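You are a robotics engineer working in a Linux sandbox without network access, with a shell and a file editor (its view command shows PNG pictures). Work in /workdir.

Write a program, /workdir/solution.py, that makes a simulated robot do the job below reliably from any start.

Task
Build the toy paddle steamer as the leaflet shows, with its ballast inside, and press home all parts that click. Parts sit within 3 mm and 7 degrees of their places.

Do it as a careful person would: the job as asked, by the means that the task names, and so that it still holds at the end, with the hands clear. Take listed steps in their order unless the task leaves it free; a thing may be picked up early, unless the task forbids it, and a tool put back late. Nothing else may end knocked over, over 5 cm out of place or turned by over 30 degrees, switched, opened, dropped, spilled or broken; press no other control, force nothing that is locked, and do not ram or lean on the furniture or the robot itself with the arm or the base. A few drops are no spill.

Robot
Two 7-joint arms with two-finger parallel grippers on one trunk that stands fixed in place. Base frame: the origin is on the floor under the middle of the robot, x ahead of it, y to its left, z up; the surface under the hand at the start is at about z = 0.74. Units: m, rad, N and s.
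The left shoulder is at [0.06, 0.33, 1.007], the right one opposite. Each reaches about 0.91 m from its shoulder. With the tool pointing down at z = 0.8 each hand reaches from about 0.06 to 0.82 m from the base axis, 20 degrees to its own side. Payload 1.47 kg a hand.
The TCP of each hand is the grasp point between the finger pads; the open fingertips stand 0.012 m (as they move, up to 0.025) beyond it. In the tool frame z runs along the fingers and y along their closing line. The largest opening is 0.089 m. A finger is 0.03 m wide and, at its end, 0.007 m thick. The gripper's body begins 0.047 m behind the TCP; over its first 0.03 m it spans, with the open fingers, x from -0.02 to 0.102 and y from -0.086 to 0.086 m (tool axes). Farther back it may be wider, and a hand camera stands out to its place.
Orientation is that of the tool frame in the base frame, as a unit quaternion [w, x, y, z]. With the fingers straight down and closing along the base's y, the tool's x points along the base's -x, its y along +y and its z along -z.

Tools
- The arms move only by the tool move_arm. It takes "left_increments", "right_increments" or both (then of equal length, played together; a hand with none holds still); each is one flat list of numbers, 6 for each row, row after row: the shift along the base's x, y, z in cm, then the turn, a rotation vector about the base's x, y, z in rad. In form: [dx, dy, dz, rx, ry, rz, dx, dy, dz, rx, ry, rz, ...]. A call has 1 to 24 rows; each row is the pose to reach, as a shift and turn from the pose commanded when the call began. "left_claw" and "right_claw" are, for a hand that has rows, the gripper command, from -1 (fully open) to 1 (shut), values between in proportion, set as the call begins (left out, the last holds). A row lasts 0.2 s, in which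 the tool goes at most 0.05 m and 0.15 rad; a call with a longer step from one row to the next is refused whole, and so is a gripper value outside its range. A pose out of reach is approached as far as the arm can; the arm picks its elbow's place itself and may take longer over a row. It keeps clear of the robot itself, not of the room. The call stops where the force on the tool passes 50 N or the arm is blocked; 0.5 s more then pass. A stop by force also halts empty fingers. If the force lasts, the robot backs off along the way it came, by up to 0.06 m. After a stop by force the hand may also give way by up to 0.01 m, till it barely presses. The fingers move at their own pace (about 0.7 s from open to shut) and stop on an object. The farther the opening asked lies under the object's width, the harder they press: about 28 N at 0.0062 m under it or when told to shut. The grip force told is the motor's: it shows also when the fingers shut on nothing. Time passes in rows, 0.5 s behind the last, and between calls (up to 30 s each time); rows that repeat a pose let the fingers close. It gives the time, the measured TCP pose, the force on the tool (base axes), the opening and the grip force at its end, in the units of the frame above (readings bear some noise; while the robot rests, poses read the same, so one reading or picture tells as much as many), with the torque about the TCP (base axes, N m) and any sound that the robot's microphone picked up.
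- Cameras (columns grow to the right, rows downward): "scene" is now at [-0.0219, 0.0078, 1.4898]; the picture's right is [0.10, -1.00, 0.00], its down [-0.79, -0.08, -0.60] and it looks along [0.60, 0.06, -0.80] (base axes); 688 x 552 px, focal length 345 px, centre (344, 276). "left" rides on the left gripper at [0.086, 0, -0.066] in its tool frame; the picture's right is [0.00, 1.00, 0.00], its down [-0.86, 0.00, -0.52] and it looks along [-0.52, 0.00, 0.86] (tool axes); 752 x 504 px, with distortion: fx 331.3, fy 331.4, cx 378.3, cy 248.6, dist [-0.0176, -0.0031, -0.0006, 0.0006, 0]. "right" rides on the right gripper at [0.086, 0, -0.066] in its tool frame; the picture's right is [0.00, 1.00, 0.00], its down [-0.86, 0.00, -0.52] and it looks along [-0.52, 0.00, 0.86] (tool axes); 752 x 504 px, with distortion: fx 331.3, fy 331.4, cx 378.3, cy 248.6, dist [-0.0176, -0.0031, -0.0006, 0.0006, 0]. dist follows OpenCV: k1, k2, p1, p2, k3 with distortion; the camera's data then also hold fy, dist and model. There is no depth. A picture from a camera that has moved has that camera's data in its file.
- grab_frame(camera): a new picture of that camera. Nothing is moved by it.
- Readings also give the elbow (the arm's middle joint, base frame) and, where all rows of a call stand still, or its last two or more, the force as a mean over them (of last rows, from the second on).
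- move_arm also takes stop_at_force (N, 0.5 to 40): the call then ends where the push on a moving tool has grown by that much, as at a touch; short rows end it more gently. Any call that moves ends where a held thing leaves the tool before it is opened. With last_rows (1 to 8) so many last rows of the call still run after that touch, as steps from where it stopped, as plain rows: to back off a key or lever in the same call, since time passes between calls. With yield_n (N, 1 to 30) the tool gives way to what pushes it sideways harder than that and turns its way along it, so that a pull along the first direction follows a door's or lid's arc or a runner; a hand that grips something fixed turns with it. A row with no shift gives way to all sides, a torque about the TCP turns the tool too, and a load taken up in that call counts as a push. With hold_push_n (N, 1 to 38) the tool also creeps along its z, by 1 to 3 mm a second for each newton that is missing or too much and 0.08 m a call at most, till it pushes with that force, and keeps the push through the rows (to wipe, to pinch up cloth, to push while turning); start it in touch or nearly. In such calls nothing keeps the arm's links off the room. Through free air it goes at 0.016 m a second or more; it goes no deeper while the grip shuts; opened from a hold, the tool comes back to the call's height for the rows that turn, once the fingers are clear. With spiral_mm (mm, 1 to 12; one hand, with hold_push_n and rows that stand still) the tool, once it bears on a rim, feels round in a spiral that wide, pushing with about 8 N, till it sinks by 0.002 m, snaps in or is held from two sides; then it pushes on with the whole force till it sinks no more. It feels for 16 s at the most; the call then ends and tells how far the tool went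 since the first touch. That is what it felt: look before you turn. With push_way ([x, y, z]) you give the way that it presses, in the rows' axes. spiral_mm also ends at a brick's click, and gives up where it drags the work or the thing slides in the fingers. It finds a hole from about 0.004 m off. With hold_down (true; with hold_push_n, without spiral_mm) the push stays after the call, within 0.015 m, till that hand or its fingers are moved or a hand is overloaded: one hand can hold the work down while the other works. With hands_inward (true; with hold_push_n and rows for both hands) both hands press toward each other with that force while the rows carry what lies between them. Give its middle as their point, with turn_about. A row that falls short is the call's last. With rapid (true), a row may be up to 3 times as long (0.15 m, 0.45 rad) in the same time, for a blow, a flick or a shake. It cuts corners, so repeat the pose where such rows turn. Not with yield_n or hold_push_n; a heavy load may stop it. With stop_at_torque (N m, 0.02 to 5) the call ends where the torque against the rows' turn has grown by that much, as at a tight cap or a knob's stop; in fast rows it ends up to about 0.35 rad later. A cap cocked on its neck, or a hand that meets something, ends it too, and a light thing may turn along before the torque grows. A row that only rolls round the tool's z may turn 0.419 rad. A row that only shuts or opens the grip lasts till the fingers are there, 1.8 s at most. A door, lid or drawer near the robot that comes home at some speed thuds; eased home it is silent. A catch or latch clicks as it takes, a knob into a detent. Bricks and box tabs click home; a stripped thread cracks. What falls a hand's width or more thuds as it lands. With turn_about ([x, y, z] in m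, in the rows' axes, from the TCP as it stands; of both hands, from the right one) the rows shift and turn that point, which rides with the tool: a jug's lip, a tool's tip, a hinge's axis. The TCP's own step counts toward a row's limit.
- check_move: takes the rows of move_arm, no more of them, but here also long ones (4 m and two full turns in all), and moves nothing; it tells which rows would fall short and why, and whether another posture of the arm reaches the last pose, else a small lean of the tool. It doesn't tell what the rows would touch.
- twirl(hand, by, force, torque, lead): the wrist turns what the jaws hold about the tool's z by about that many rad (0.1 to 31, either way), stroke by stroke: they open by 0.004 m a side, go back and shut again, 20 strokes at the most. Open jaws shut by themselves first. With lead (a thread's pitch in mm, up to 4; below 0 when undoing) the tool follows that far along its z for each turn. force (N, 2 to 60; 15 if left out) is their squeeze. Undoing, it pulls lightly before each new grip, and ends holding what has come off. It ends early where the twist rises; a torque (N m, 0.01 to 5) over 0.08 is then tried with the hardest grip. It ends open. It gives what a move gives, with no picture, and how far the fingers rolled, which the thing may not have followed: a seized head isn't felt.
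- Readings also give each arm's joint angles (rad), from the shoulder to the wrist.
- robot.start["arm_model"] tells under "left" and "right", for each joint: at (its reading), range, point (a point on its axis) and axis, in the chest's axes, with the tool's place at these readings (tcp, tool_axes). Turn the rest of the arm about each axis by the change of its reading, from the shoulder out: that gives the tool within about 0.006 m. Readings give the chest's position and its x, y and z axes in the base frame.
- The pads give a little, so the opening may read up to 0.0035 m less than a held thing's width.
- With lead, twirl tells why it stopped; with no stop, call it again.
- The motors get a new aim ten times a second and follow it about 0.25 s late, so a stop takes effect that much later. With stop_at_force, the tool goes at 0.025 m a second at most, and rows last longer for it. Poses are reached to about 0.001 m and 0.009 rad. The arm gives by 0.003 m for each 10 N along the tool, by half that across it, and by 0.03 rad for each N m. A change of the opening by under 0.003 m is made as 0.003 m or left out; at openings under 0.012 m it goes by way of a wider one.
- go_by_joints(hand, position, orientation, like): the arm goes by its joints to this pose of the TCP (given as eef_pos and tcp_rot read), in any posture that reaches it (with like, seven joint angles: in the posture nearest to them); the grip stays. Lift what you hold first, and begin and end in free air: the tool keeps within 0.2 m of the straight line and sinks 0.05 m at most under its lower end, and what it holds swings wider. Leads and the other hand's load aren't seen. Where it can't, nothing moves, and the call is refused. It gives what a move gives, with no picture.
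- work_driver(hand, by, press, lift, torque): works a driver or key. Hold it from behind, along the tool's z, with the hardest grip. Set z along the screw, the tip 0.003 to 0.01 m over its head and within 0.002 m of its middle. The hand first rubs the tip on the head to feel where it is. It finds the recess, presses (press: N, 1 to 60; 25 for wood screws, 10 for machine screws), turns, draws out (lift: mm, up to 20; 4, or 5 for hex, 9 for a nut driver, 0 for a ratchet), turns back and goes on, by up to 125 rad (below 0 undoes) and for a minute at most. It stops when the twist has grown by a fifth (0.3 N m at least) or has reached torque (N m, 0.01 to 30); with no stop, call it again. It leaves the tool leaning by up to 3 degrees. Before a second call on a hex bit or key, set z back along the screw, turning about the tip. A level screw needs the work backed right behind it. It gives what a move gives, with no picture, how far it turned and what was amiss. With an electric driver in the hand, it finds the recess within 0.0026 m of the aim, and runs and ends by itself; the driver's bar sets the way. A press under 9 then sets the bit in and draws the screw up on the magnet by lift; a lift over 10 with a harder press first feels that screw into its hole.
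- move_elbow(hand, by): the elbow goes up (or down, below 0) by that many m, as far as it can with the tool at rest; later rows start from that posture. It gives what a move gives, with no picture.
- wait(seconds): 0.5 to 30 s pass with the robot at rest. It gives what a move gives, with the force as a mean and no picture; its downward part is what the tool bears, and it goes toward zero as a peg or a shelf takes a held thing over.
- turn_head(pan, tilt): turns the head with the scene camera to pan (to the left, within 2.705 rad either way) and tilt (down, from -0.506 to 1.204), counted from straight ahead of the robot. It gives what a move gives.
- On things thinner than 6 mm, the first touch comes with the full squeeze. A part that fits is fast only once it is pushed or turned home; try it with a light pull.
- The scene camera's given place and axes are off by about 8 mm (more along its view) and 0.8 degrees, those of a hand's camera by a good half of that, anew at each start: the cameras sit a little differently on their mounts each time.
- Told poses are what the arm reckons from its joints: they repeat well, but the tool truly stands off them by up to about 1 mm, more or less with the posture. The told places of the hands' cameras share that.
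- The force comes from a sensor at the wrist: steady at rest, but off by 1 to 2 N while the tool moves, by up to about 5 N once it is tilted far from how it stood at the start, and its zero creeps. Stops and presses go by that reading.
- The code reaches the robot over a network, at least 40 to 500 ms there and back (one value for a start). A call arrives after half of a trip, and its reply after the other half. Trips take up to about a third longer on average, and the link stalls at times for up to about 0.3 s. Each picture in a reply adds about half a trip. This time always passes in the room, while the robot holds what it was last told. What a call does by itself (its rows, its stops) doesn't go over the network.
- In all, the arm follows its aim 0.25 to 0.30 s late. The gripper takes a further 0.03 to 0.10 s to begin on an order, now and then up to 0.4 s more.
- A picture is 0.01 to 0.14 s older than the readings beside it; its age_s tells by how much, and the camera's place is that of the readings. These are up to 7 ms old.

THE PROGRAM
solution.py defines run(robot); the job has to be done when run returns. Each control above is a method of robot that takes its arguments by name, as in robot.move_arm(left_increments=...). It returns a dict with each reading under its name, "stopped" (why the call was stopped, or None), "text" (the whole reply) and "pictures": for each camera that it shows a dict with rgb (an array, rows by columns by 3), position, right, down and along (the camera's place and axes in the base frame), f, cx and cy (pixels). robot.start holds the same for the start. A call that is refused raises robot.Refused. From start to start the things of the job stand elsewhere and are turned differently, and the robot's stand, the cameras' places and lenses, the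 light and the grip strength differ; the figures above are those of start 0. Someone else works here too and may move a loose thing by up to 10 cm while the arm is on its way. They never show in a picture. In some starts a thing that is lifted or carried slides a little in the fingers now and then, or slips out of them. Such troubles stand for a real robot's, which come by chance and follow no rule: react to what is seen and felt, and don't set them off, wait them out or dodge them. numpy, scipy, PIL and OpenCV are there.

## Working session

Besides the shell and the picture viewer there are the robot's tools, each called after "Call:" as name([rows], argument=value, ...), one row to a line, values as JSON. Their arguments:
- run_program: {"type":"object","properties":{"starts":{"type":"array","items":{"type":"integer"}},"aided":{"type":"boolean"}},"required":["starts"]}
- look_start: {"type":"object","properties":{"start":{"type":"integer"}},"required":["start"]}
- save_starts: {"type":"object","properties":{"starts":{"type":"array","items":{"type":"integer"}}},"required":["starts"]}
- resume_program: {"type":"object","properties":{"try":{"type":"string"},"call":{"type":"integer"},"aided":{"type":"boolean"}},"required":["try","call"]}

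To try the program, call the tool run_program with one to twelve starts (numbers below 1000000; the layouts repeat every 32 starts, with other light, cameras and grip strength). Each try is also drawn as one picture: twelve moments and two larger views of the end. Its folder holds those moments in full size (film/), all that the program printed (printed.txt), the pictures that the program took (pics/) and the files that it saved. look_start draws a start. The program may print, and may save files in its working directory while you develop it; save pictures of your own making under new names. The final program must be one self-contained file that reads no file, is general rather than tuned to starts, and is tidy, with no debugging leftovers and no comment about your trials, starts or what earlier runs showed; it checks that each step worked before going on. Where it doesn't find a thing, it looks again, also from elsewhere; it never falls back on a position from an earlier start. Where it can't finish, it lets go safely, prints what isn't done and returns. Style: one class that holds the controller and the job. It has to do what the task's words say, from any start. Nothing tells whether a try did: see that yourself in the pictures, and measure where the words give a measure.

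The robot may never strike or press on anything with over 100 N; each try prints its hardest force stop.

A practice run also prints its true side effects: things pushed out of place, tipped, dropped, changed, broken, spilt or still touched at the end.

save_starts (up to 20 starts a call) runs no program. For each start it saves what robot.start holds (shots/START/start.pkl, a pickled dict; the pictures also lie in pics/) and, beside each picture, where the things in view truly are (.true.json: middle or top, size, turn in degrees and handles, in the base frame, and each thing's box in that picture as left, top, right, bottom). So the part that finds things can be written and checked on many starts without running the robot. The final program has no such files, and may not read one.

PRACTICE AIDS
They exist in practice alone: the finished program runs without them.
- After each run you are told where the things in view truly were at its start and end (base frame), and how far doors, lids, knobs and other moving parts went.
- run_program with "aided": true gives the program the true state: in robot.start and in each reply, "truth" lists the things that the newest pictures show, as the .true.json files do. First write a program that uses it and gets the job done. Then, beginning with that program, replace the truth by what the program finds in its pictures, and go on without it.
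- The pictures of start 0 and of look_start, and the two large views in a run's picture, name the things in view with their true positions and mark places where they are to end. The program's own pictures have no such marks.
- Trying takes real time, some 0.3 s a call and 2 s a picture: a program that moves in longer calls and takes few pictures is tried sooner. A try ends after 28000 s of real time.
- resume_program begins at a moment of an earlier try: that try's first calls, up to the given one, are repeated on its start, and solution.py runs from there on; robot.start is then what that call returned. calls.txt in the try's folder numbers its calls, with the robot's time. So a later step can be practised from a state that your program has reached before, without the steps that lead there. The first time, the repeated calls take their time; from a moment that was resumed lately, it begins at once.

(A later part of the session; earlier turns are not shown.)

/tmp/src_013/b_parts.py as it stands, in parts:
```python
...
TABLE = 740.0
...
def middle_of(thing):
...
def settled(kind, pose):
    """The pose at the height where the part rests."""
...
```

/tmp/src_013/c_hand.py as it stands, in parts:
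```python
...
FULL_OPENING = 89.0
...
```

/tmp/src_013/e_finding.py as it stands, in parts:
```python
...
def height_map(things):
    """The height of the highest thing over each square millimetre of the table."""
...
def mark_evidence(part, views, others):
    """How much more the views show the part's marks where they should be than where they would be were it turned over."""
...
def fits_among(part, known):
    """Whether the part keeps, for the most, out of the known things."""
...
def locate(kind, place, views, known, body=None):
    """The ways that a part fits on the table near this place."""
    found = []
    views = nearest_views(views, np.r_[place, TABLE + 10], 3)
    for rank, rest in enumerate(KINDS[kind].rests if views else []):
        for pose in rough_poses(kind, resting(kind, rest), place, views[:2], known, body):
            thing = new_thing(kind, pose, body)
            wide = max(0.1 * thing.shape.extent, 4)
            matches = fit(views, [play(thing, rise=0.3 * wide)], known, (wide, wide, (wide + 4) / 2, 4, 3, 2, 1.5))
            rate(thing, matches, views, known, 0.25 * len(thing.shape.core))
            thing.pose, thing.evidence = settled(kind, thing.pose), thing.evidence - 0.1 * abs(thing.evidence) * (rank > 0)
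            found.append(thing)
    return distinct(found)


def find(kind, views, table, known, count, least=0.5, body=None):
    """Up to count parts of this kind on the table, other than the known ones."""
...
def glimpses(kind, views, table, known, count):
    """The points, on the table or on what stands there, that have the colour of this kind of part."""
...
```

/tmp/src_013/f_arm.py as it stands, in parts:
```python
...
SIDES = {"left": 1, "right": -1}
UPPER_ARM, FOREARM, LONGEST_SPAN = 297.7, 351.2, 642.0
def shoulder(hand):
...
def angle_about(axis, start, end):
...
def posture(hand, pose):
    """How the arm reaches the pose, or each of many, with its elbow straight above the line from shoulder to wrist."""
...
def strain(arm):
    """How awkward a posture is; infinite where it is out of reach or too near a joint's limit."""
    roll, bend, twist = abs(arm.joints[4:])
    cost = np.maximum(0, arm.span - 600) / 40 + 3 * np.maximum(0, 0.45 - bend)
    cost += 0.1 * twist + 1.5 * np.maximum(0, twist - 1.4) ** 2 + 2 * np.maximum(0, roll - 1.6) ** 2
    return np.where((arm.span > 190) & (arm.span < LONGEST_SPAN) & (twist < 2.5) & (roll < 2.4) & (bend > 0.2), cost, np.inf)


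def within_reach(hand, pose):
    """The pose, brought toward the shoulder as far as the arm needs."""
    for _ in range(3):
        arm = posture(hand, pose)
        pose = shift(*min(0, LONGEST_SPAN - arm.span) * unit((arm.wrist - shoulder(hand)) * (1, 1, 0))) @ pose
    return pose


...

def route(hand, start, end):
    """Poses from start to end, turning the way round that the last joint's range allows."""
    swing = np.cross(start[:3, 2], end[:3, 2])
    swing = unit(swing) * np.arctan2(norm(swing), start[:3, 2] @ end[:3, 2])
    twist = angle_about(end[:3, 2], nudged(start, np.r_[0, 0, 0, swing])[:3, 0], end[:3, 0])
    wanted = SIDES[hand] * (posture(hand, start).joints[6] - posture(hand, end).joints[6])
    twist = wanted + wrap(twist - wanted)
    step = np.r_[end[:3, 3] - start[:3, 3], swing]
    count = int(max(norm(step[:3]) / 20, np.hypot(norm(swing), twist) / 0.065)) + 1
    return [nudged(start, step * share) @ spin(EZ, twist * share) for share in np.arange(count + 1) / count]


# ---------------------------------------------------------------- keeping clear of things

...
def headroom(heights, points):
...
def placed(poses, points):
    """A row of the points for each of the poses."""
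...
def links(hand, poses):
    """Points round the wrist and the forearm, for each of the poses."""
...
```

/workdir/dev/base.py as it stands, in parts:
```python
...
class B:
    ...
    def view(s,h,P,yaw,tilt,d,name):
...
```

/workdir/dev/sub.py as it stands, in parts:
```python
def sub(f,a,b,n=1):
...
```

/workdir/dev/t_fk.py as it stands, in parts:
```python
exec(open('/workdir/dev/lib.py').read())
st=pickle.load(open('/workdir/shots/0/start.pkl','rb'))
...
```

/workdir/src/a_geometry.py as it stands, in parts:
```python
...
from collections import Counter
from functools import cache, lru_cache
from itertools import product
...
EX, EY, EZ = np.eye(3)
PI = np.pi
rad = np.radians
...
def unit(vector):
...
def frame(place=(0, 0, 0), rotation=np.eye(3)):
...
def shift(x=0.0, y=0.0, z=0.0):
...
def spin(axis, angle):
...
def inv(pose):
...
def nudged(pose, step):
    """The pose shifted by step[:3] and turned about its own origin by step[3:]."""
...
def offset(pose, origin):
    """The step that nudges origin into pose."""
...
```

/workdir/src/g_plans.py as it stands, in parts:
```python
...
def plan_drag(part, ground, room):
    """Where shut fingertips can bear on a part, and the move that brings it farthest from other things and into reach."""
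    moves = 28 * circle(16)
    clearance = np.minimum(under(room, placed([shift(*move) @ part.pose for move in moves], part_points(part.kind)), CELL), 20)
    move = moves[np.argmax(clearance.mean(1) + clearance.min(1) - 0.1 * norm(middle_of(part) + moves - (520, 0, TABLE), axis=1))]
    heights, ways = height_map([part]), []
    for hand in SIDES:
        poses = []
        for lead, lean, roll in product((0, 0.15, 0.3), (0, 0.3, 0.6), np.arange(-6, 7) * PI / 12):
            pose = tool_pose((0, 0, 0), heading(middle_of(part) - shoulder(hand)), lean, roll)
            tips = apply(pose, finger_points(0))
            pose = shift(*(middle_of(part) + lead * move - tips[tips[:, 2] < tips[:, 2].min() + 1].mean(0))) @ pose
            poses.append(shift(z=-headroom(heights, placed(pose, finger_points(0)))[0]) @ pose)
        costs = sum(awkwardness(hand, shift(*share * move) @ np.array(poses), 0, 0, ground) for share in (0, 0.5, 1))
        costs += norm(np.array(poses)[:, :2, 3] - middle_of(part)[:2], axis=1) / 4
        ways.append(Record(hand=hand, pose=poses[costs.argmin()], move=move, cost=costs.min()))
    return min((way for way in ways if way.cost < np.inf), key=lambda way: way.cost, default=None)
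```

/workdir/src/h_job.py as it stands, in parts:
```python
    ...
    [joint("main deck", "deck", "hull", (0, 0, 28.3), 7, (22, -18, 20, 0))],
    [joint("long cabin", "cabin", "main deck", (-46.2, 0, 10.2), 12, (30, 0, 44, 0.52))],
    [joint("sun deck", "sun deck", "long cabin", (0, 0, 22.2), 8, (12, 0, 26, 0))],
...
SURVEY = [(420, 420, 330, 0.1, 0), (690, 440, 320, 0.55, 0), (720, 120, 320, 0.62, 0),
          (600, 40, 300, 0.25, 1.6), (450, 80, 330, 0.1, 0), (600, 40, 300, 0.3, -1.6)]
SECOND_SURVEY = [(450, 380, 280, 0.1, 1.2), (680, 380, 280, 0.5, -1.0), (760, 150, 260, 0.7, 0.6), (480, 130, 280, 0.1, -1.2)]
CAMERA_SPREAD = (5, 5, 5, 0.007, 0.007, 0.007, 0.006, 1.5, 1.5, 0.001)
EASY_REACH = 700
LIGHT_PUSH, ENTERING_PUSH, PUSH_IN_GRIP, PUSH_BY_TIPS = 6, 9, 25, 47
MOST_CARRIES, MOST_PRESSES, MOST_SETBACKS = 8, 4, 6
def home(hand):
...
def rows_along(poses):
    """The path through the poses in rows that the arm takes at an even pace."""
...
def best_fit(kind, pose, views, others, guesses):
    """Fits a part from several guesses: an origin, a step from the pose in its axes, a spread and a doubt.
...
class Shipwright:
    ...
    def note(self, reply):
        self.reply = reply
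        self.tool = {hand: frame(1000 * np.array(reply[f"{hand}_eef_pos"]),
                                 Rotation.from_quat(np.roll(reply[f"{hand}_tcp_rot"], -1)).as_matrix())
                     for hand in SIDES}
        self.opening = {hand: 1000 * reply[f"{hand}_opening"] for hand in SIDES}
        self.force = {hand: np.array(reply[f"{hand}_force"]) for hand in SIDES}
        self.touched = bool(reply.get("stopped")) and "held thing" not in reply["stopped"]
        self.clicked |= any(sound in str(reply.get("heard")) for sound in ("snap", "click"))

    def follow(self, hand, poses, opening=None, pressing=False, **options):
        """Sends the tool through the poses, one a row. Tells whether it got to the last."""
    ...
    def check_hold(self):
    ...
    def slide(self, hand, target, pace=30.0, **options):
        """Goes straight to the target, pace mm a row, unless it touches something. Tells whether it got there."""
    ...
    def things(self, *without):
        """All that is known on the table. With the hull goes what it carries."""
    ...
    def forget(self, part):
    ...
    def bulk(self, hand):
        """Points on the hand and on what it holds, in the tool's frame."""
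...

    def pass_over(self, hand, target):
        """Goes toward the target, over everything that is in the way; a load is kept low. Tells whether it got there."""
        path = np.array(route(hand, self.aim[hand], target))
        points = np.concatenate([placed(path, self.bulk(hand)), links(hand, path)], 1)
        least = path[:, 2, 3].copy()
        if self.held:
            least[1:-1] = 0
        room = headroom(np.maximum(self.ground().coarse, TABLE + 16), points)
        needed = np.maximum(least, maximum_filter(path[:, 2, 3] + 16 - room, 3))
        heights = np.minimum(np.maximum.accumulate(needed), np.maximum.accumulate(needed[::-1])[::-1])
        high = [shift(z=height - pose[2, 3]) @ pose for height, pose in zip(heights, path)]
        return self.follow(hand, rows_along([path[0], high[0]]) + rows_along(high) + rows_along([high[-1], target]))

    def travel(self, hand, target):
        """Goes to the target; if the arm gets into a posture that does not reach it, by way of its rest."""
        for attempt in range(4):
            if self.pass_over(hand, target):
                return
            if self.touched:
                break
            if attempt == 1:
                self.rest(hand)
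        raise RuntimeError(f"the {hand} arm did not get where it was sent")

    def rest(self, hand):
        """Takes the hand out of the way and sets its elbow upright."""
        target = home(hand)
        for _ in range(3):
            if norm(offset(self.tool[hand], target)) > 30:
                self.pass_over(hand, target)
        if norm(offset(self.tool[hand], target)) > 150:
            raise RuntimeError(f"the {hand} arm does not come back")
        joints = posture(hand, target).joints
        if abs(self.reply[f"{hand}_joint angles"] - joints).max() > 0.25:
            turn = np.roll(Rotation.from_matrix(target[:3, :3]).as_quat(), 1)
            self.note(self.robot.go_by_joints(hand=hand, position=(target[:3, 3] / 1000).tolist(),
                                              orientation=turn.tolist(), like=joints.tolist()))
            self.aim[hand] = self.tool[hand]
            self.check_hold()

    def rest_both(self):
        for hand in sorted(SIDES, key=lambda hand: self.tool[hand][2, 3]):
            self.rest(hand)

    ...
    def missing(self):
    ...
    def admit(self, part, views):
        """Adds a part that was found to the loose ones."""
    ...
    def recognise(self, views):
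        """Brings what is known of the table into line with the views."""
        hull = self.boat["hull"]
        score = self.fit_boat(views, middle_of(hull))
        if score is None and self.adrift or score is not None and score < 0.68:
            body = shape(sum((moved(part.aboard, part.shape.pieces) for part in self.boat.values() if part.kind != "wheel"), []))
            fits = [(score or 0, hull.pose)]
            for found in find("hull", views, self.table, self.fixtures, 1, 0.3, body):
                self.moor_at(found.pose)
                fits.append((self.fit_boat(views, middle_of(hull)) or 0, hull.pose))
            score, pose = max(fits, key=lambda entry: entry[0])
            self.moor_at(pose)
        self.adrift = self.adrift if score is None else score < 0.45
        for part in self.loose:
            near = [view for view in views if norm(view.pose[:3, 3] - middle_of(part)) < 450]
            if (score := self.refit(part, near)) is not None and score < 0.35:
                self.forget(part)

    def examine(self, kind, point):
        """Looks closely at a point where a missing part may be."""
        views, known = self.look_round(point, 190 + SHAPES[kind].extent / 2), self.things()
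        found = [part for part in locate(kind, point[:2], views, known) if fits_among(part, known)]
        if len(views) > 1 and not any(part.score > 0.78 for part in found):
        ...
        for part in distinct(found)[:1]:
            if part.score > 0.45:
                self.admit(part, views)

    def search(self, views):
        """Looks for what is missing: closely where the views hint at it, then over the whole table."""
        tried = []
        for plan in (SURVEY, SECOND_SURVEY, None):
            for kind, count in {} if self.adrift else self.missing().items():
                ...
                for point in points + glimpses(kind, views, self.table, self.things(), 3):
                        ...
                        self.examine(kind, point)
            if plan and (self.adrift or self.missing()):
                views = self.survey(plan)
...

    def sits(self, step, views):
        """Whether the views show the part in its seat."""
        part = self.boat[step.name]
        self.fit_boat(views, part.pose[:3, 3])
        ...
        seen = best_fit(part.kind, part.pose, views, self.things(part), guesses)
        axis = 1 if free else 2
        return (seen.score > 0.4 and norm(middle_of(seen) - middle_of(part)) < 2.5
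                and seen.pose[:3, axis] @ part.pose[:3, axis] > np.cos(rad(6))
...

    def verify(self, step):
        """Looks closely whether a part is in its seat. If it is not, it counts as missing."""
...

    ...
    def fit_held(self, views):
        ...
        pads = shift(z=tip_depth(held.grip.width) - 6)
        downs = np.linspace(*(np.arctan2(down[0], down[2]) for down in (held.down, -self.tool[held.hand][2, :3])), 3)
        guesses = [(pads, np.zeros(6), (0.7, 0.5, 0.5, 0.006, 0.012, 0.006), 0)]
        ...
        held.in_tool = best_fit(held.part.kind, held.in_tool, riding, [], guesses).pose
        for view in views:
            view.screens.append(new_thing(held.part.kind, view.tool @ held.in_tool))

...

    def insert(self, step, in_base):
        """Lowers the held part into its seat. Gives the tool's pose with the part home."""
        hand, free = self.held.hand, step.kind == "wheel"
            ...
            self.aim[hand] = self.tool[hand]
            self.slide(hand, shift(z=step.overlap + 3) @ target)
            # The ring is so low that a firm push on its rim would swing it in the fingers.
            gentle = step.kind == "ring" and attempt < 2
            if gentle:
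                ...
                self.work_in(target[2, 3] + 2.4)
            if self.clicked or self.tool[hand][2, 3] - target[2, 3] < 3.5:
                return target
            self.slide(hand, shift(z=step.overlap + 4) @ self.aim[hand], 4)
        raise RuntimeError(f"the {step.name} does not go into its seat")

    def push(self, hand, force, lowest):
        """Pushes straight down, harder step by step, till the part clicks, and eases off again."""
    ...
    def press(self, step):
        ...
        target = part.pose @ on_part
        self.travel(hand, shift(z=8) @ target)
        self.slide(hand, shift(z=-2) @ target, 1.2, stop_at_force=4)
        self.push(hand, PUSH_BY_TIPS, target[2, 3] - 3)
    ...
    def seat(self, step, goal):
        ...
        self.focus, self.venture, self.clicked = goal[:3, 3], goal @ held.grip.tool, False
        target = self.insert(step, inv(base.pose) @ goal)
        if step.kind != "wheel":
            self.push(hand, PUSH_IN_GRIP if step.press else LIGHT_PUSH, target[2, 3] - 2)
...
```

```bash
cd /workdir; rm -rf /tmp/src_014; cp -r src /tmp/src_014; cat > /tmp/e.py <<'E'
import sys; sys.path.insert(0,'/workdir/dev')
from sub import *
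# routes
between('src/f_arm.py','def route(hand, start, end):','# ---------------------------------------------------------------- keeping clear','''def reached_by(hand, model, joints):
    """The tool's pose at these joint angles, by the robot's own model of the arm."""
    pose = frame(1000 * np.array(model["tcp"]), np.array(model["tool_axes"]).T)
    for point, axis, turn in list(zip(1000 * np.array(model["point"]), np.array(model["axis"]), joints - model["at"]))[::-1]:
        pose = shift(*point) @ spin(axis, turn) @ shift(*-point) @ pose
    return frame(pose[:3, 3] + shoulder(hand)[2] * EZ, Rotation.from_matrix(pose[:3, :3]).as_matrix())


def route(hand, start, end):
    """Poses from start to end along which the wrist neither straightens nor winds up. For that, the fingers may
    swing by way of pointing down, and may twist the long way round."""
    shares, routes = np.linspace(0, 1, 50), []
    for bow in (0, 0.5, 1.5):
        poses = [start]
        for share in shares[1:]:
            between = start + share * (end - start)
            swing = np.cross(poses[-1][:3, 2], unit(between[:3, 2] - 4 * bow * share * (1 - share) * EZ))
            poses.append(nudged(poses[-1], np.r_[(between - poses[-1])[:3, 3], unit(swing) * np.arcsin(norm(swing))]))
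        short_way = angle_about(end[:3, 2], poses[-1][:3, 0], end[:3, 0])
        for twist in (short_way, short_way - 2 * PI * np.sign(short_way)):
            path = np.array([pose @ spin(EZ, twist * share) for pose, share in zip(poses, shares)])
            wrist = abs(posture(hand, path).joints[4:]) * [[1], [-1], [1]]
            excess = np.maximum(0, wrist.max(1) - np.maximum(wrist[:, [0, -1]].max(1) + 0.04, (2.0, -0.5, 2.6)))
            routes.append((excess @ (5, 20, 20) + 0.3 * bow + 0.1 * abs(twist), path))
    return min(routes, key=lambda entry: entry[0])[1]


''')
between('src/f_arm.py','    cost = np.maximum(0, arm.span - 600) / 40','def within_reach','''    cost = np.maximum(0, arm.span - 600) / 40 + 3 * np.maximum(0, 0.55 - bend) + 30 * np.maximum(0, 0.33 - bend)
    cost += 0.1 * twist + 1.5 * np.maximum(0, twist - 1.4) ** 2 + 2 * np.maximum(0, roll - 1.6) ** 2
    return np.where((arm.span > 190) & (arm.span < LONGEST_SPAN) & (twist < 2.5) & (roll < 2.4), cost, np.inf)


''')
sub('src/g_plans.py','(0, 0.3, 0.6), np.arange(-6, 7)','(0, 0.3, 0.6, 0.8, 0.95), np.arange(-6, 7)')
# job
J='src/h_job.py'
sub(J,'12, (30, 0, 44, 0.52))','12, (30, 0, FULL_OPENING, 1.27))')
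sub(J,'EASY_REACH = 700\n','EASY_REACH, SHORT_HOP, BOAT_LEEWAY = 700, 120, 60\n')
sub(J,'LIGHT_PUSH, ENTERING_PUSH,','HANGING_BOAT, LIGHT_PUSH, ENTERING_PUSH,')
sub(J,'= 6, 9, 25, 47','= 1.2, 6, 9, 25, 47')
sub(J,'''        self.force = {hand: np.array(reply[f"{hand}_force"]) for hand in SIDES}
''','''        self.force = {hand: np.array(reply[f"{hand}_force"]) for hand in SIDES}
        self.joints = {hand: np.array(reply[f"{hand}_joint angles"]) for hand in SIDES}
''')
between(J,'    def pass_over(self','    def rest_both','''    def pass_over(self, hand, target):
        """Goes toward the target, over everything that is in the way; a load is kept low. On a long way the boat
        is given a wide berth, as it may have been moved, and the hand comes down by feel. Tells whether it got there."""
        path, ground = route(hand, self.aim[hand], target), np.maximum(self.ground().coarse, TABLE + 16)
        if norm((target - path[0])[:3, 3]) > SHORT_HOP and not (self.held and self.held.part.kind == "hull"):
            ground = np.maximum(ground, cv2.dilate(height_map(self.boat.values()), np.ones((2 * BOAT_LEEWAY + 1,) * 2)))
        points = np.concatenate([placed(path, self.bulk(hand)), links(hand, path)], 1)
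        least = path[:, 2, 3].copy()
        if self.held:
            least[1:-1] = 0
        needed = np.maximum(least, maximum_filter(path[:, 2, 3] + 16 - headroom(ground, points), 3))
        heights = np.minimum(np.maximum.accumulate(needed), np.maximum.accumulate(needed[::-1])[::-1])
        high = [within_reach(hand, shift(z=height - pose[2, 3]) @ pose) for height, pose in zip(heights, path)]
        rows = rows_along([path[0], high[0]]) + rows_along(high)
        if heights[-1] < target[2, 3] + 15:
            return self.follow(hand, rows + rows_along([high[-1], target]))
        return self.follow(hand, rows) and self.slide(hand, target, 4.5, stop_at_force=6)

    def travel(self, hand, target):
        """Goes to the target; if the arm gets into a posture that does not reach it, by way of its rest."""
        for attempt in range(4):
            if self.pass_over(hand, target):
                return
            if self.touched:
                break
            if attempt == 1 or self.joints[hand][5] < -0.1:
                self.rest(hand)
        raise RuntimeError(f"the {hand} arm did not get where it was sent")

    def unwind(self, hand):
        """Raises the hand and leads the arm toward its rest joint by joint, which undoes a twisted wrist."""
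        target = home(hand)
        self.slide(hand, shift(z=max(0, target[2, 3] - self.tool[hand][2, 3])) @ self.tool[hand])
        path = [reached_by(hand, self.robot.start["arm_model"][hand], joints)
                for joints in np.linspace(self.joints[hand], posture(hand, target).joints, 30)[1:]]
        path = [shift(z=max(0, self.tool[hand][2, 3] - 30 - pose[2, 3])) @ pose for pose in path]
        self.follow(hand, rows_along([self.aim[hand], *path]))

    def rest(self, hand):
        """Takes the hand out of the way and sets its elbow upright."""
        target = home(hand)
        usual = posture(hand, target).joints
        for attempt in range(6):
            away, twisted = norm(offset(self.tool[hand], target)) > 30, abs(self.joints[hand] - usual)[4:].max() > 1.5
            if not away and not twisted:
                break
            self.pass_over(hand, target) if away and attempt < 2 and self.joints[hand][5] > 0 else self.unwind(hand)
        else:
            raise RuntimeError(f"the {hand} arm does not come back")
        if abs(self.joints[hand] - usual).max() > 0.25:
            turn = np.roll(Rotation.from_matrix(target[:3, :3]).as_quat(), 1)
            with suppress(self.robot.Refused):
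                self.note(self.robot.go_by_joints(hand=hand, position=(target[:3, 3] / 1000).tolist(),
                                                  orientation=turn.tolist(), like=usual.tolist()))
            self.aim[hand] = self.tool[hand]
            self.check_hold()

''')
sub('src/a_geometry.py','from functools import','from contextlib import suppress\nfrom functools import')
# boat partly covered
sub(J,'self.adrift if score is None else score < 0.45','self.adrift if score is None else score < 0.33')
# examine
sub('src/e_finding.py','''            thing.pose, thing.evidence = settled(kind, thing.pose), thing.evidence - 0.1 * abs(thing.evidence) * (rank > 0)
''','''            thing.height = (thing.pose - settled(kind, thing.pose))[2, 3]
            thing.pose, thing.evidence = settled(kind, thing.pose), thing.evidence - 0.1 * abs(thing.evidence) * (rank > 0)
''')
sub(J,'''    def examine(self, kind, point):
        """Looks closely at a point where a missing part may be."""''','''    def examine(self, kind, point, least):
        """Looks closely at a point where a missing part may be, and admits it if it scores over the least."""''')
sub(J,'in locate(kind, point[:2], views, known) if fits_among(part, known)]','in locate(kind, point[:2], views, known) if part.height < 5 and fits_among(part, known)]')
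sub(J,'''            if part.score > 0.45:
                self.admit(part, views)''','''            if part.score > least:
                self.admit(part, views)''')
between(J,'        tried = []\n','            if plan and (self.adrift','''        for plan, least in ((SURVEY, 0.6), (SECOND_SURVEY, 0.6), (None, 0.45)):
            for kind, count in {} if self.adrift else self.missing().items():
                points = [middle_of(part) for part in find(kind, views, self.table, self.things(), count, 0.55)]
                points += glimpses(kind, views, self.table, self.things(), 3)
                for i, point in enumerate(points):
                    if kind in self.missing() and all(norm(point - tried) > 15 for tried in points[:i]):
                        self.examine(kind, point, least)
''')
# proud parts
sub(J,'''        """Whether the views show the part in its seat."""
        part = self.boat[step.name]''','''        """Whether the views show the part in its seat; one that clicks need only have entered it."""
        part = self.boat[step.name]''')
between(J,'        axis = 1 if free else 2\n','    def verify','''        miss, axis = middle_of(seen) - middle_of(part), 1 if free else 2
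        proud = np.clip(miss[2], 0, step.overlap - 4) if step.press else 0
        return (seen.score > 0.4 and norm(miss - proud * EZ) < 2.5
                and seen.pose[:3, axis] @ part.pose[:3, axis] > np.cos(rad(6 + proud))
                and mark_evidence(seen, views, self.things(part)) > -0.2)

''')
sub(J,'''        self.travel(hand, shift(z=8) @ target)
        self.slide(hand, shift(z=-2) @ target, 1.2''','''        self.travel(hand, shift(z=step.overlap + 2) @ target)
        self.slide(hand, shift(z=-2) @ target, 1.2''')
# insert
sub(J,'''            self.slide(hand, shift(z=step.overlap + 3) @ target)
''','''            self.slide(hand, shift(z=step.overlap + 3) @ target)
            unloaded = self.force[hand][2]
''')
between(J,'            if self.clicked or self.tool[hand][2, 3] - target[2, 3] < 3.5:','        raise RuntimeError(f"the {step.name} does not go into','''            if step.press and self.tool[hand][2, 3] - target[2, 3] < step.overlap - 3:
                self.push(hand, PUSH_IN_GRIP, target[2, 3] - 2)
            elif not free and self.tool[hand][2, 3] - target[2, 3] < 3.5:
                self.push(hand, LIGHT_PUSH, target[2, 3] - 2)
            if self.clicked or self.tool[hand][2, 3] - target[2, 3] < 3.5 or not self.draw_out(step.overlap + 4, unloaded):
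                return
''')
sub(J,'"""Lowers the held part into its seat. Gives the tool\'s pose with the part home."""','"""Lowers the held part into its seat and pushes it on. One that sticks on the way is left for the fingertips."""')
sub(J,'''    def insert(self''','''    def draw_out(self, height, unloaded):
        """Lifts the held part, but lowers it again if the boat hangs on it. Tells whether it came free."""
        hand, low = self.held.hand, self.tool[self.held.hand]
        self.slide(hand, shift(z=height) @ low, 4)
        free = unloaded - self.force[hand][2] < HANGING_BOAT
        if not free:
            self.slide(hand, low, 2, stop_at_force=8)
        return free

    def insert(self''')
between(J,'        target = self.insert(step, inv(base.pose) @ goal)','        self.forget(part)\n        part.pose, part.aboard','''        self.insert(step, inv(base.pose) @ goal)
''')
# long slides
between(J,'        downs = np.linspace(*(np.arctan2','        for view in views:\n            view.screens.append','''        first, last = (np.arctan2(down[0], down[2]) for down in (held.down, -self.tool[held.hand][2, :3]))

        def slides(ways, lengths):
            return [(pads @ spin(EY, down), (0, 0, z, 0, 0, 0), (0.6 + z / 10, 0.5, 2, 0.006, 0.012, 0.006), 0.08)
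                    for down, z in product(np.unique(np.linspace(first, last, ways).round(1)), lengths)]

        guesses = [(pads, np.zeros(6), (0.7, 0.5, 0.5, 0.006, 0.012, 0.006), 0)] + slides(3, (2, 4, 6, 9, 12))
        guesses += [(pads, (0, 0, z, 0, swing, 0), (1, 0.5, 1.5, 0.006, 0.1, 0.006), 0.22)
                    for z, swing in product((0, 4), (0, -0.12, 0.12, -0.25, 0.25))]
        seen = best_fit(held.part.kind, held.in_tool, riding, [], guesses)
        if seen.score < 0.6:
            seen = best_fit(held.part.kind, held.in_tool, riding, [], guesses + slides(8, range(6, 36, 3)))
        held.in_tool = seen.pose
''')
E
python /tmp/e.py; cat src/*.py > /tmp/s.py; python -m pyflakes /tmp/s.py 2>/dev/null; awk 'length>130' /tmp/s.py; sed -n '/def draw_out/,/def push/p' src/h_job.py
```

```text
    def draw_out(self, height, unloaded):
        """Lifts the held part, but lowers it again if the boat hangs on it. Tells whether it came free."""
        hand, low = self.held.hand, self.tool[self.held.hand]
        self.slide(hand, shift(z=height) @ low, 4)
        free = unloaded - self.force[hand][2] < HANGING_BOAT
        if not free:
            self.slide(hand, low, 2, stop_at_force=8)
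        return free

    def insert(self, step, in_base):
        """Lowers the held part into its seat and pushes it on. One that sticks on the way is left for the fingertips."""
        hand, free = self.held.hand, step.kind == "wheel"
        for attempt in range(3):
            target = self.sight(step, in_base)
            self.travel(hand, shift(z=step.overlap + 4) @ target)
            self.aim[hand] = self.tool[hand]
            self.slide(hand, shift(z=step.overlap + 3) @ target)
            unloaded = self.force[hand][2]
            # The ring is so low that a firm push on its rim would swing it in the fingers.
            gentle = step.kind == "ring" and attempt < 2
            if gentle:
                target = self.probe(shift(z=step.overlap) @ target) @ target
            if not gentle or not self.touched:
                self.slide(hand, shift(z=0.5 if free else -2.5) @ target, 1.2, stop_at_force=4)
            if not free and not gentle:
                self.work_in(target[2, 3] + 2.4)
            if step.press and self.tool[hand][2, 3] - target[2, 3] < step.overlap - 3:
                self.push(hand, PUSH_IN_GRIP, target[2, 3] - 2)
            elif not free and self.tool[hand][2, 3] - target[2, 3] < 3.5:
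                self.push(hand, LIGHT_PUSH, target[2, 3] - 2)
            if self.clicked or self.tool[hand][2, 3] - target[2, 3] < 3.5 or not self.draw_out(step.overlap + 4, unloaded):
                return
        raise RuntimeError(f"the {step.name} does not go into its seat")

    def push(self, hand, force, lowest):
```

```bash
cd /workdir; ls; ls dev src; wc -l src/*; cat dev/mk.sh; cat dev/log.py
```

```text
__pycache__
ba.py
dev
geo.py
lst.py
mont.py
ortho.py
pics
runs
shots
solution.py
src
start0
dev:
an.py
base.py
core.py
diag.py
drop.py
ex1.py
ex2.py
ex3.py
ex5.py
fit1.pkl
fit12.pkl
fit14.pkl
fit15.pkl
fit2.pkl
fit3.pkl
fit5.pkl
fit7.pkl
fit8.pkl
fit9.pkl
fitdims.py
lib.py
log.py
lv.sh
m.py
mk.sh
none.py
pmodels.py
sh.py
st.py
start0_fit.pkl
sub.py
survey_ex.py
t_cal.py
t_col.py
t_col2.py
t_dbg.py
t_dims.py
t_find.py
t_fit.py
t_fit2.py
t_fk.py
t_held.py
t_ik.py
t_map.py
t_odd.py
t_perch.py
t_plan.py
t_stock.py
x_press.py

src:
a_geometry.py
b_parts.py
c_hand.py
d_vision.py
e_finding.py
f_arm.py
g_plans.py
h_job.py
   229 src/a_geometry.py
   234 src/b_parts.py
    32 src/c_hand.py
   170 src/d_vision.py
   325 src/e_finding.py
   153 src/f_arm.py
   160 src/g_plans.py
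   771 src/h_job.py
  2074 total
#!/bin/bash
cd /workdir
if [ -z "$1" ]; then cat src/*.py > solution.py; else cat src/*.py dev/log.py dev/$1.py > solution.py; fi
python -m py_compile solution.py


# ---- development harness
import pickle, time, traceback
np.set_printoptions(suppress=True, linewidth=220, precision=1)
LOG = open("log.txt", "w", buffering=1); T0 = time.time()
def log(*a): print(*a, file=LOG)
_print = print
def print(*a, file=None): _print(*a, file=LOG); file or _print(*a)
DEG = np.array([1, 1, 1, 57.3, 57.3, 57.3])
def draw(v, things, f=2):
    im = cv2.resize(np.clip(v.image, 0, 255).astype(np.uint8)[:, :, ::-1], None, fx=f, fy=f, interpolation=cv2.INTER_CUBIC)
    for t in things:
        if len(t.shape.core) == 0: continue
        X, _, _ = visible_edges(Record(**{**vars(v), "screens": [s for s in v.screens if s is not t]}), t, things)
        for u in (project(v, X) + .5) * f - .5 if len(X) else []:
            cv2.circle(im, (int(u[0] * 16), int(u[1] * 16)), 12, (255, 0, 0) if t.kind in ("cabin", "deck", "mast", "ballast", "wheel", "lamp") else (255, 255, 255), -1, cv2.LINE_AA, 4)
    return im[::-1, ::-1]
PENDING = []
def flush(S, tag):
    for v in PENDING:
        things = S.things(v.held) + v.screens[1:]
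        name = f"v{v.call:04d}_{tag.replace(' ', '_')}"
        cv2.imwrite(name + ".jpg", draw(v, things), [cv2.IMWRITE_JPEG_QUALITY, 85])
        pic = dict(v.picture); pic["rgb"] = cv2.imencode(".png", pic["rgb"])[1]
        pickle.dump(dict(picture=pic, errors=S.errors[v.hand], tool=v.tool, opening=v.opening, hand=v.hand, things=[(t.kind, t.pose) for t in things], boat=list(S.boat), held=v.in_tool), open(name + ".pkl", "wb"))
    PENDING.clear()
def save_state(S):
    pickle.dump({k: v for k, v in vars(S).items() if k not in ("robot", "reply")}, open(f"state{S.robot.n:04d}.pkl", "wb"))
class Spy:
    def __init__(s, robot): s.r, s.n, s.start, s.Refused, s.S = robot, 0, robot.start, robot.Refused, None
    def __getattr__(s, name):
        def call(**a):
            s.n += 1
            try: r = getattr(s.r, name)(**a)
            except Exception as e: log(f"      [{s.n}] {name} REFUSED {str(e)[:300]}"); raise
            if name == "grab_frame": s.picture = r["pictures"][a["camera"]]; s.truth = r.get("truth")
            why = r.get("stopped") or ("now the measured" in r["text"] and r["text"].strip().split("\n")[-1])
            if "as much as was asked" in str(why): why = None
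            if why or r.get("heard"): log(f"      [{s.n}] {'spiral' if 'spiral_mm' in a else name}", str(why or "").replace("; the commanded pose is now the measured one", "")[:230], r.get("heard") or "")
            return r
        return call
def wrap_method(name, before=None, after=None, tag=None):
    f = getattr(Shipwright, name)
    def g(S, *a, **k):
        m = before(S, *a, **k) if before else None
        try: r = f(S, *a, **k)
        except Exception:
            if tag: flush(S, "ERR_" + name)
            raise
        if after: after(S, m, r, *a, **k)
        if tag: flush(S, tag(S, *a, **k))
        return r
    setattr(Shipwright, name, g)
def seen(S, m, v, hand):
    v.picture, v.opening, v.call, v.held, v.in_tool = S.robot.picture, S.opening[hand], S.robot.n, S.held and S.held.part, S.held and (S.held.part.kind, S.held.in_tool, S.held.grip.width); PENDING.append(v)
wrap_method("look", after=seen)
def stock(S, *a):
    log("  things", " ".join(f"{t.kind}:{getattr(t, 'score', 0):.2f}" for t in S.loose), "missing", S.missing(), "hull", S.boat["hull"].pose[:2, 3], round(np.degrees(heading(S.boat["hull"].pose[:3, 0]))), "reach", remoteness(S.boat["hull"].pose))
wrap_method("take_stock", after=lambda S, *a: (log("errors", *[e * (1, 1, 1, 1e3, 1e3, 1e3, 1e3, 1, 1, 1e3) for e in S.errors.values()]), stock(S)), tag=lambda S: "survey")
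wrap_method("recover", after=stock, tag=lambda S: "recover")
wrap_method("advance", before=lambda S, c: save_state(S))
def tilt(P): return round(float(np.degrees(np.arccos(np.clip(-P[2, 2], -1, 1)))))
def joints(S, h): return np.array(S.reply[h + "_joint angles"])[2:]
def pre_pick(S, w):
    log(f"== [{S.robot.n}] {w.part.kind} -> {w.step.name if w.rest == SEATED else w.rest} {w.hand} cost {w.cost:.1f} w{w.grip.width} tilt {tilt(w.part.pose @ w.likeness @ w.grip.tool)}/{tilt(w.goal @ w.grip.tool)} at {middle_of(w.part)[:2].round()} clock {S.reply['clock']} real {time.time() - T0:.0f}")
    return w.part.pose
wrap_method("pick", pre_pick, lambda S, P, r, w: log("  picked" if r else "  TURNED", offset(w.part.pose, P)[[0, 1, 5]] * (1, 1, 57), f"score {getattr(w.part, 'score', 0):.2f} open {S.opening[w.hand] - w.grip.width:.1f}", joints(S, w.hand)), lambda S, w: "pick_" + w.part.kind)
_best_fit = best_fit
def best_fit(kind, pose, views, others, guesses):
    F = [(_best_fit(kind, pose, views, others, [g]), g[3]) for g in guesses]
    best_fit.last = (pose, F)
    return max(F, key=lambda e: e[0].score - e[1])[0]
def fits_text():
    P, F = best_fit.last
    a = max((e for e in F if e[1] == 0), key=lambda e: e[0].score)[0]; b = max((e for e in F if e[1] > 0), key=lambda e: e[0].score - e[1])[0]
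    return offset(a.pose, P) * DEG, f"{a.score:.2f} other {b.score:.2f}", offset(b.pose, P) * DEG
def held_log(S, P, r, views):
    o = offset(S.held.in_tool, P) * DEG
    log("  held" if norm(o[:3]) < 2 and norm(o[3:]) < 3 else "  HELD", *fits_text())
wrap_method("fit_held", lambda S, v: S.held.in_tool, held_log)
wrap_method("fit_boat", lambda S, v, c: S.boat["hull"].pose, lambda S, P, r, v, c: log("  boat", offset(S.boat["hull"].pose, P) * DEG, r and round(r, 2)))
def sighted(S, m, r, step, b): S.target = r
wrap_method("sight", after=sighted, tag=lambda S, step, b: "sight_" + step.name)
wrap_method("set_down", after=lambda S, *a: setattr(S, "target", None), before=lambda S, *a: setattr(S, "target", None), tag=lambda S, *a: "down")
def slid(S, m, r, hand, target, *a, **k):
    if "stop_at_force" in k and S.held:
        ref = S.target if getattr(S, "target", None) is not None else target
        log(f"  [{S.robot.n}] F{k['stop_at_force']} {'free' if r else 'stop'}", offset(S.tool[hand], ref) * DEG, "f", np.array(S.reply[hand + "_force"]), f"open {S.opening[hand] - S.held.grip.width:.1f}", joints(S, hand) if k["stop_at_force"] < 5 else "")
wrap_method("slide", after=slid)
wrap_method("sits", after=lambda S, m, r, step, v: log("  sits" if r else "  NOT SITTING", step.name, len(v), *fits_text()), tag=lambda S, step, v: "sits_" + step.name)
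def examined(S, n, r, kind, point):
    t = S.loose[-1] if len(S.loose) > n else None
    log(f"  examine {kind} at", point.round(), t and f"found {t.score:.2f} at {middle_of(t).round()} rest {rest_of(t)} perched {t.perched}")
wrap_method("examine", lambda S, *a: len(S.loose), examined, tag=lambda S, kind, p: "examine_" + kind)
wrap_method("recognise", after=lambda S, *a: log("  recognised; adrift", S.adrift, "missing", S.missing()), tag=lambda S, v: "recognise")
def pushed(S, m, r, hand, target, *a, **k):
    if getattr(S, "pushing", None) is not None: S.pushing.append((S.force[hand].round(0), round(float(S.tool[hand][2, 3] - S.low), 1)))
wrap_method("follow", after=pushed)
def pre_push(S, hand, force, lowest): S.pushing, S.low = [], lowest + (2 if S.held else 4)
def post_push(S, m, r, hand, force, lowest):
    P, S.pushing = S.pushing, None
    log(f"  push {'grip' if S.held else 'TIPS'}", "CLICK" if S.clicked else "none", " ".join(f"{f[2]:.0f}/{norm(f[:2]):.0f}@{z}" for f, z in P))
wrap_method("push", pre_push, post_push)
wrap_method("press", before=lambda S, step: log(f"== [{S.robot.n}] press {step.name}"), tag=lambda S, step: "press_" + step.name)
def run(robot):
    S = Shipwright(Spy(robot))
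    try: S.build()
    except Exception: log(traceback.format_exc())
    flush(S, "last"); log("end", S.robot.n, S.reply["clock"], round(time.time() - T0), "done", len(S.boat), "fast", len(S.fast))
```

```bash
cd /workdir; cat src/f_arm*
```

```text
# ---------------------------------------------------------------- the arms

SIDES = {"left": 1, "right": -1}
UPPER_ARM, FOREARM, LONGEST_SPAN = 297.7, 351.2, 642.0


def shoulder(hand):
    return np.array([60, 330 * SIDES[hand], 1007.0])


def angle_about(axis, start, end):
    return np.arctan2((axis * np.cross(start, end)).sum(-1), (start * end).sum(-1))


def corner_angle(side, other, opposite):
    return np.arccos(np.clip((side ** 2 + other ** 2 - opposite ** 2) / (2 * side * other), -1, 1))


def posture(hand, pose):
    """How the arm reaches the pose, or each of many, with its elbow straight above the line from shoulder to wrist."""
    along = pose[..., :3, 2]
    flange = forearm = pose[..., :3, 3] - 247 * along - shoulder(hand)
    for _ in range(5):
        crank = unit(forearm - along * (forearm * along).sum(-1, keepdims=True))
        wrist = flange - 76 * crank
        span, outward_way = norm(wrist, axis=-1), unit(wrist * (1, 1, 0))
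        rise = np.arcsin(wrist[..., 2] / span)
        slope = rise - corner_angle(FOREARM, span, UPPER_ARM) - 0.2225
        forearm = outward_way * np.cos(slope)[..., None] + EZ * np.sin(slope)[..., None]
    lean, mirror = PI / 2 - rise - corner_angle(UPPER_ARM, span, FOREARM) - 0.1773, -SIDES[hand]
    joints = [mirror * heading(wrist), lean, 0 * lean, PI / 2 - slope - lean,
              mirror * angle_about(forearm, np.cross(EZ, outward_way), np.cross(crank, along)),
              np.arccos((forearm * along).sum(-1)), mirror * angle_about(along, crank, pose[..., :3, 0])]
    return Record(joints=np.array(joints), span=span, wrist=wrist + shoulder(hand), forearm=forearm)


def strain(arm):
    """How awkward a posture is; infinite where it is out of reach or too near a joint's limit."""
    roll, bend, twist = abs(arm.joints[4:])
    cost = np.maximum(0, arm.span - 600) / 40 + 3 * np.maximum(0, 0.55 - bend) + 30 * np.maximum(0, 0.33 - bend)
    cost += 0.1 * twist + 1.5 * np.maximum(0, twist - 1.4) ** 2 + 2 * np.maximum(0, roll - 1.6) ** 2
    return np.where((arm.span > 190) & (arm.span < LONGEST_SPAN) & (twist < 2.5) & (roll < 2.4), cost, np.inf)


def within_reach(hand, pose):
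    """The pose, brought toward the shoulder as far as the arm needs."""
    for _ in range(3):
        arm = posture(hand, pose)
        pose = shift(*min(0, LONGEST_SPAN - arm.span) * unit((arm.wrist - shoulder(hand)) * (1, 1, 0))) @ pose
    return pose


def tool_pose(place, bearing, lean=0.0, roll=0.0):
    """Fingers down and camera toward the bearing; then leaned that way, and rolled about the fingers."""
    return shift(*place) @ spin(EZ, bearing) @ spin(EY, -lean) @ spin(EZ, roll) @ spin(EX, PI)


def viewing_pose(hand, point, distance, lean, roll):
    """The tool's pose for its camera to look at the point, leaning away from the shoulder."""
    pose = tool_pose((0, 0, 0), heading(point - shoulder(hand)), lean, roll)
    return shift(*(point - apply(pose, CAMERA_PLACE + distance * CAMERA_WAY))) @ pose


def reached_by(hand, model, joints):
    """The tool's pose at these joint angles, by the robot's own model of the arm."""
    pose = frame(1000 * np.array(model["tcp"]), np.array(model["tool_axes"]).T)
    for point, axis, turn in list(zip(1000 * np.array(model["point"]), np.array(model["axis"]), joints - model["at"]))[::-1]:
        pose = shift(*point) @ spin(axis, turn) @ shift(*-point) @ pose
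    return frame(pose[:3, 3] + shoulder(hand)[2] * EZ, Rotation.from_matrix(pose[:3, :3]).as_matrix())


def route(hand, start, end):
    """Poses from start to end along which the wrist neither straightens nor winds up. For that, the fingers may
    swing by way of pointing down, and may twist the long way round."""
    shares, routes = np.linspace(0, 1, 50), []
    for bow in (0, 0.5, 1.5):
        poses = [start]
        for share in shares[1:]:
            between = start + share * (end - start)
            swing = np.cross(poses[-1][:3, 2], unit(between[:3, 2] - 4 * bow * share * (1 - share) * EZ))
            poses.append(nudged(poses[-1], np.r_[(between - poses[-1])[:3, 3], unit(swing) * np.arcsin(norm(swing))]))
        short_way = angle_about(end[:3, 2], poses[-1][:3, 0], end[:3, 0])
        for twist in (short_way, short_way - 2 * PI * np.sign(short_way)):
            path = np.array([pose @ spin(EZ, twist * share) for pose, share in zip(poses, shares)])
            wrist = abs(posture(hand, path).joints[4:]) * [[1], [-1], [1]]
            excess = np.maximum(0, wrist.max(1) - np.maximum(wrist[:, [0, -1]].max(1) + 0.04, (2.0, -0.5, 2.6)))
            routes.append((excess @ (5, 20, 20) + 0.3 * bow + 0.1 * abs(twist), path))
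    return min(routes, key=lambda entry: entry[0])[1]


# ---------------------------------------------------------------- keeping clear of things

@cache
def finger_points(opening, deeper=0.0):
    points, sparse = surface(finger_pieces(opening), 4), surface(finger_pieces(opening), 8)
    return np.r_[points[points[:, 2] > 8], sparse[sparse[:, 2] <= 8]] + deeper * EZ


BODY_POINTS = surface(body_pieces(), 20)
BALL = 62 * unit(np.random.default_rng(0).normal(size=(100, 3)))
LEEWAY = 40


def terrain(things, table=None, shunned=()):
    """The things' heights, each widened a little, some more and generously. Beside the table may be a wall.
    The shunned poses of the tool are those at which something went wrong."""
    heights = height_map(things)
    if table is not None:
        sides = GRID[table][:, 1]
        y = np.arange(heights.shape[1]) + CORNER[1]
        heights[:, (y < sides.min() - LEEWAY) | (y > sides.max() + LEEWAY)] = 2 * TABLE
    return Record(fine=cv2.dilate(heights, disc(1)), middling=cv2.dilate(heights, disc(5)),
                  coarse=cv2.dilate(heights, disc(9)), shunned=shunned)


def headroom(heights, points):
    return (points[..., 2] - under(heights, points)).min(1) if len(points) else np.zeros(0)


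def placed(poses, points):
    """A row of the points for each of the poses."""
    points = np.c_[points, np.ones(len(points))].astype(np.float32)
    return (np.reshape(poses, (-1, 4, 4))[:, :3].astype(np.float32) @ points.T).transpose(0, 2, 1)


def links(hand, poses):
    """Points round the wrist and the forearm, for each of the poses."""
    arm = posture(hand, poses)
    return np.concatenate([(arm.wrist - back * arm.forearm)[:, None] + BALL for back in (0, 80, 160)], 1)


def crowding(poses, width, gap, ground):
    """The cost of coming straight down to each pose with the fingers a gap wider than width on each side."""
    opening = round(width + 2 * gap)
    fingers = placed(poses, finger_points(opening, round(tip_depth(width) - tip_depth(opening), 1)))
    room = headroom(ground.coarse, placed(poses, BODY_POINTS))
    cost = 0.6 * (headroom(ground.middling, fingers) < 0.4) + np.maximum(0, 20 - room) / 20
    return np.where((headroom(ground.fine, fingers) > 0.4) & (room > 4), cost, np.inf)


def awkwardness(hand, poses, width, gap, ground):
    """The cost of taking or leaving a part at each of these poses of the tool."""
    cost = strain(posture(hand, poses)) + 0.6 * (1 + poses[:, 2, 2])
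    cost[posture(hand, shift(z=60) @ poses).span > LONGEST_SPAN + 3] = np.inf
    for pose in ground.shunned:
        cost += (norm(poses[:, :3, 3] - pose[:3, 3], axis=1) < 12) & (norm((poses - pose)[:, :3, :3], axis=(1, 2)) < 0.6)
    within = np.flatnonzero(cost < np.inf)
    for some in np.array_split(within, len(within) // 100 + 1):
        cost[some] += crowding(poses[some], width, gap, ground)
        cost[some[headroom(ground.coarse, links(hand, poses[some])) < 4]] = np.inf
    return cost
```

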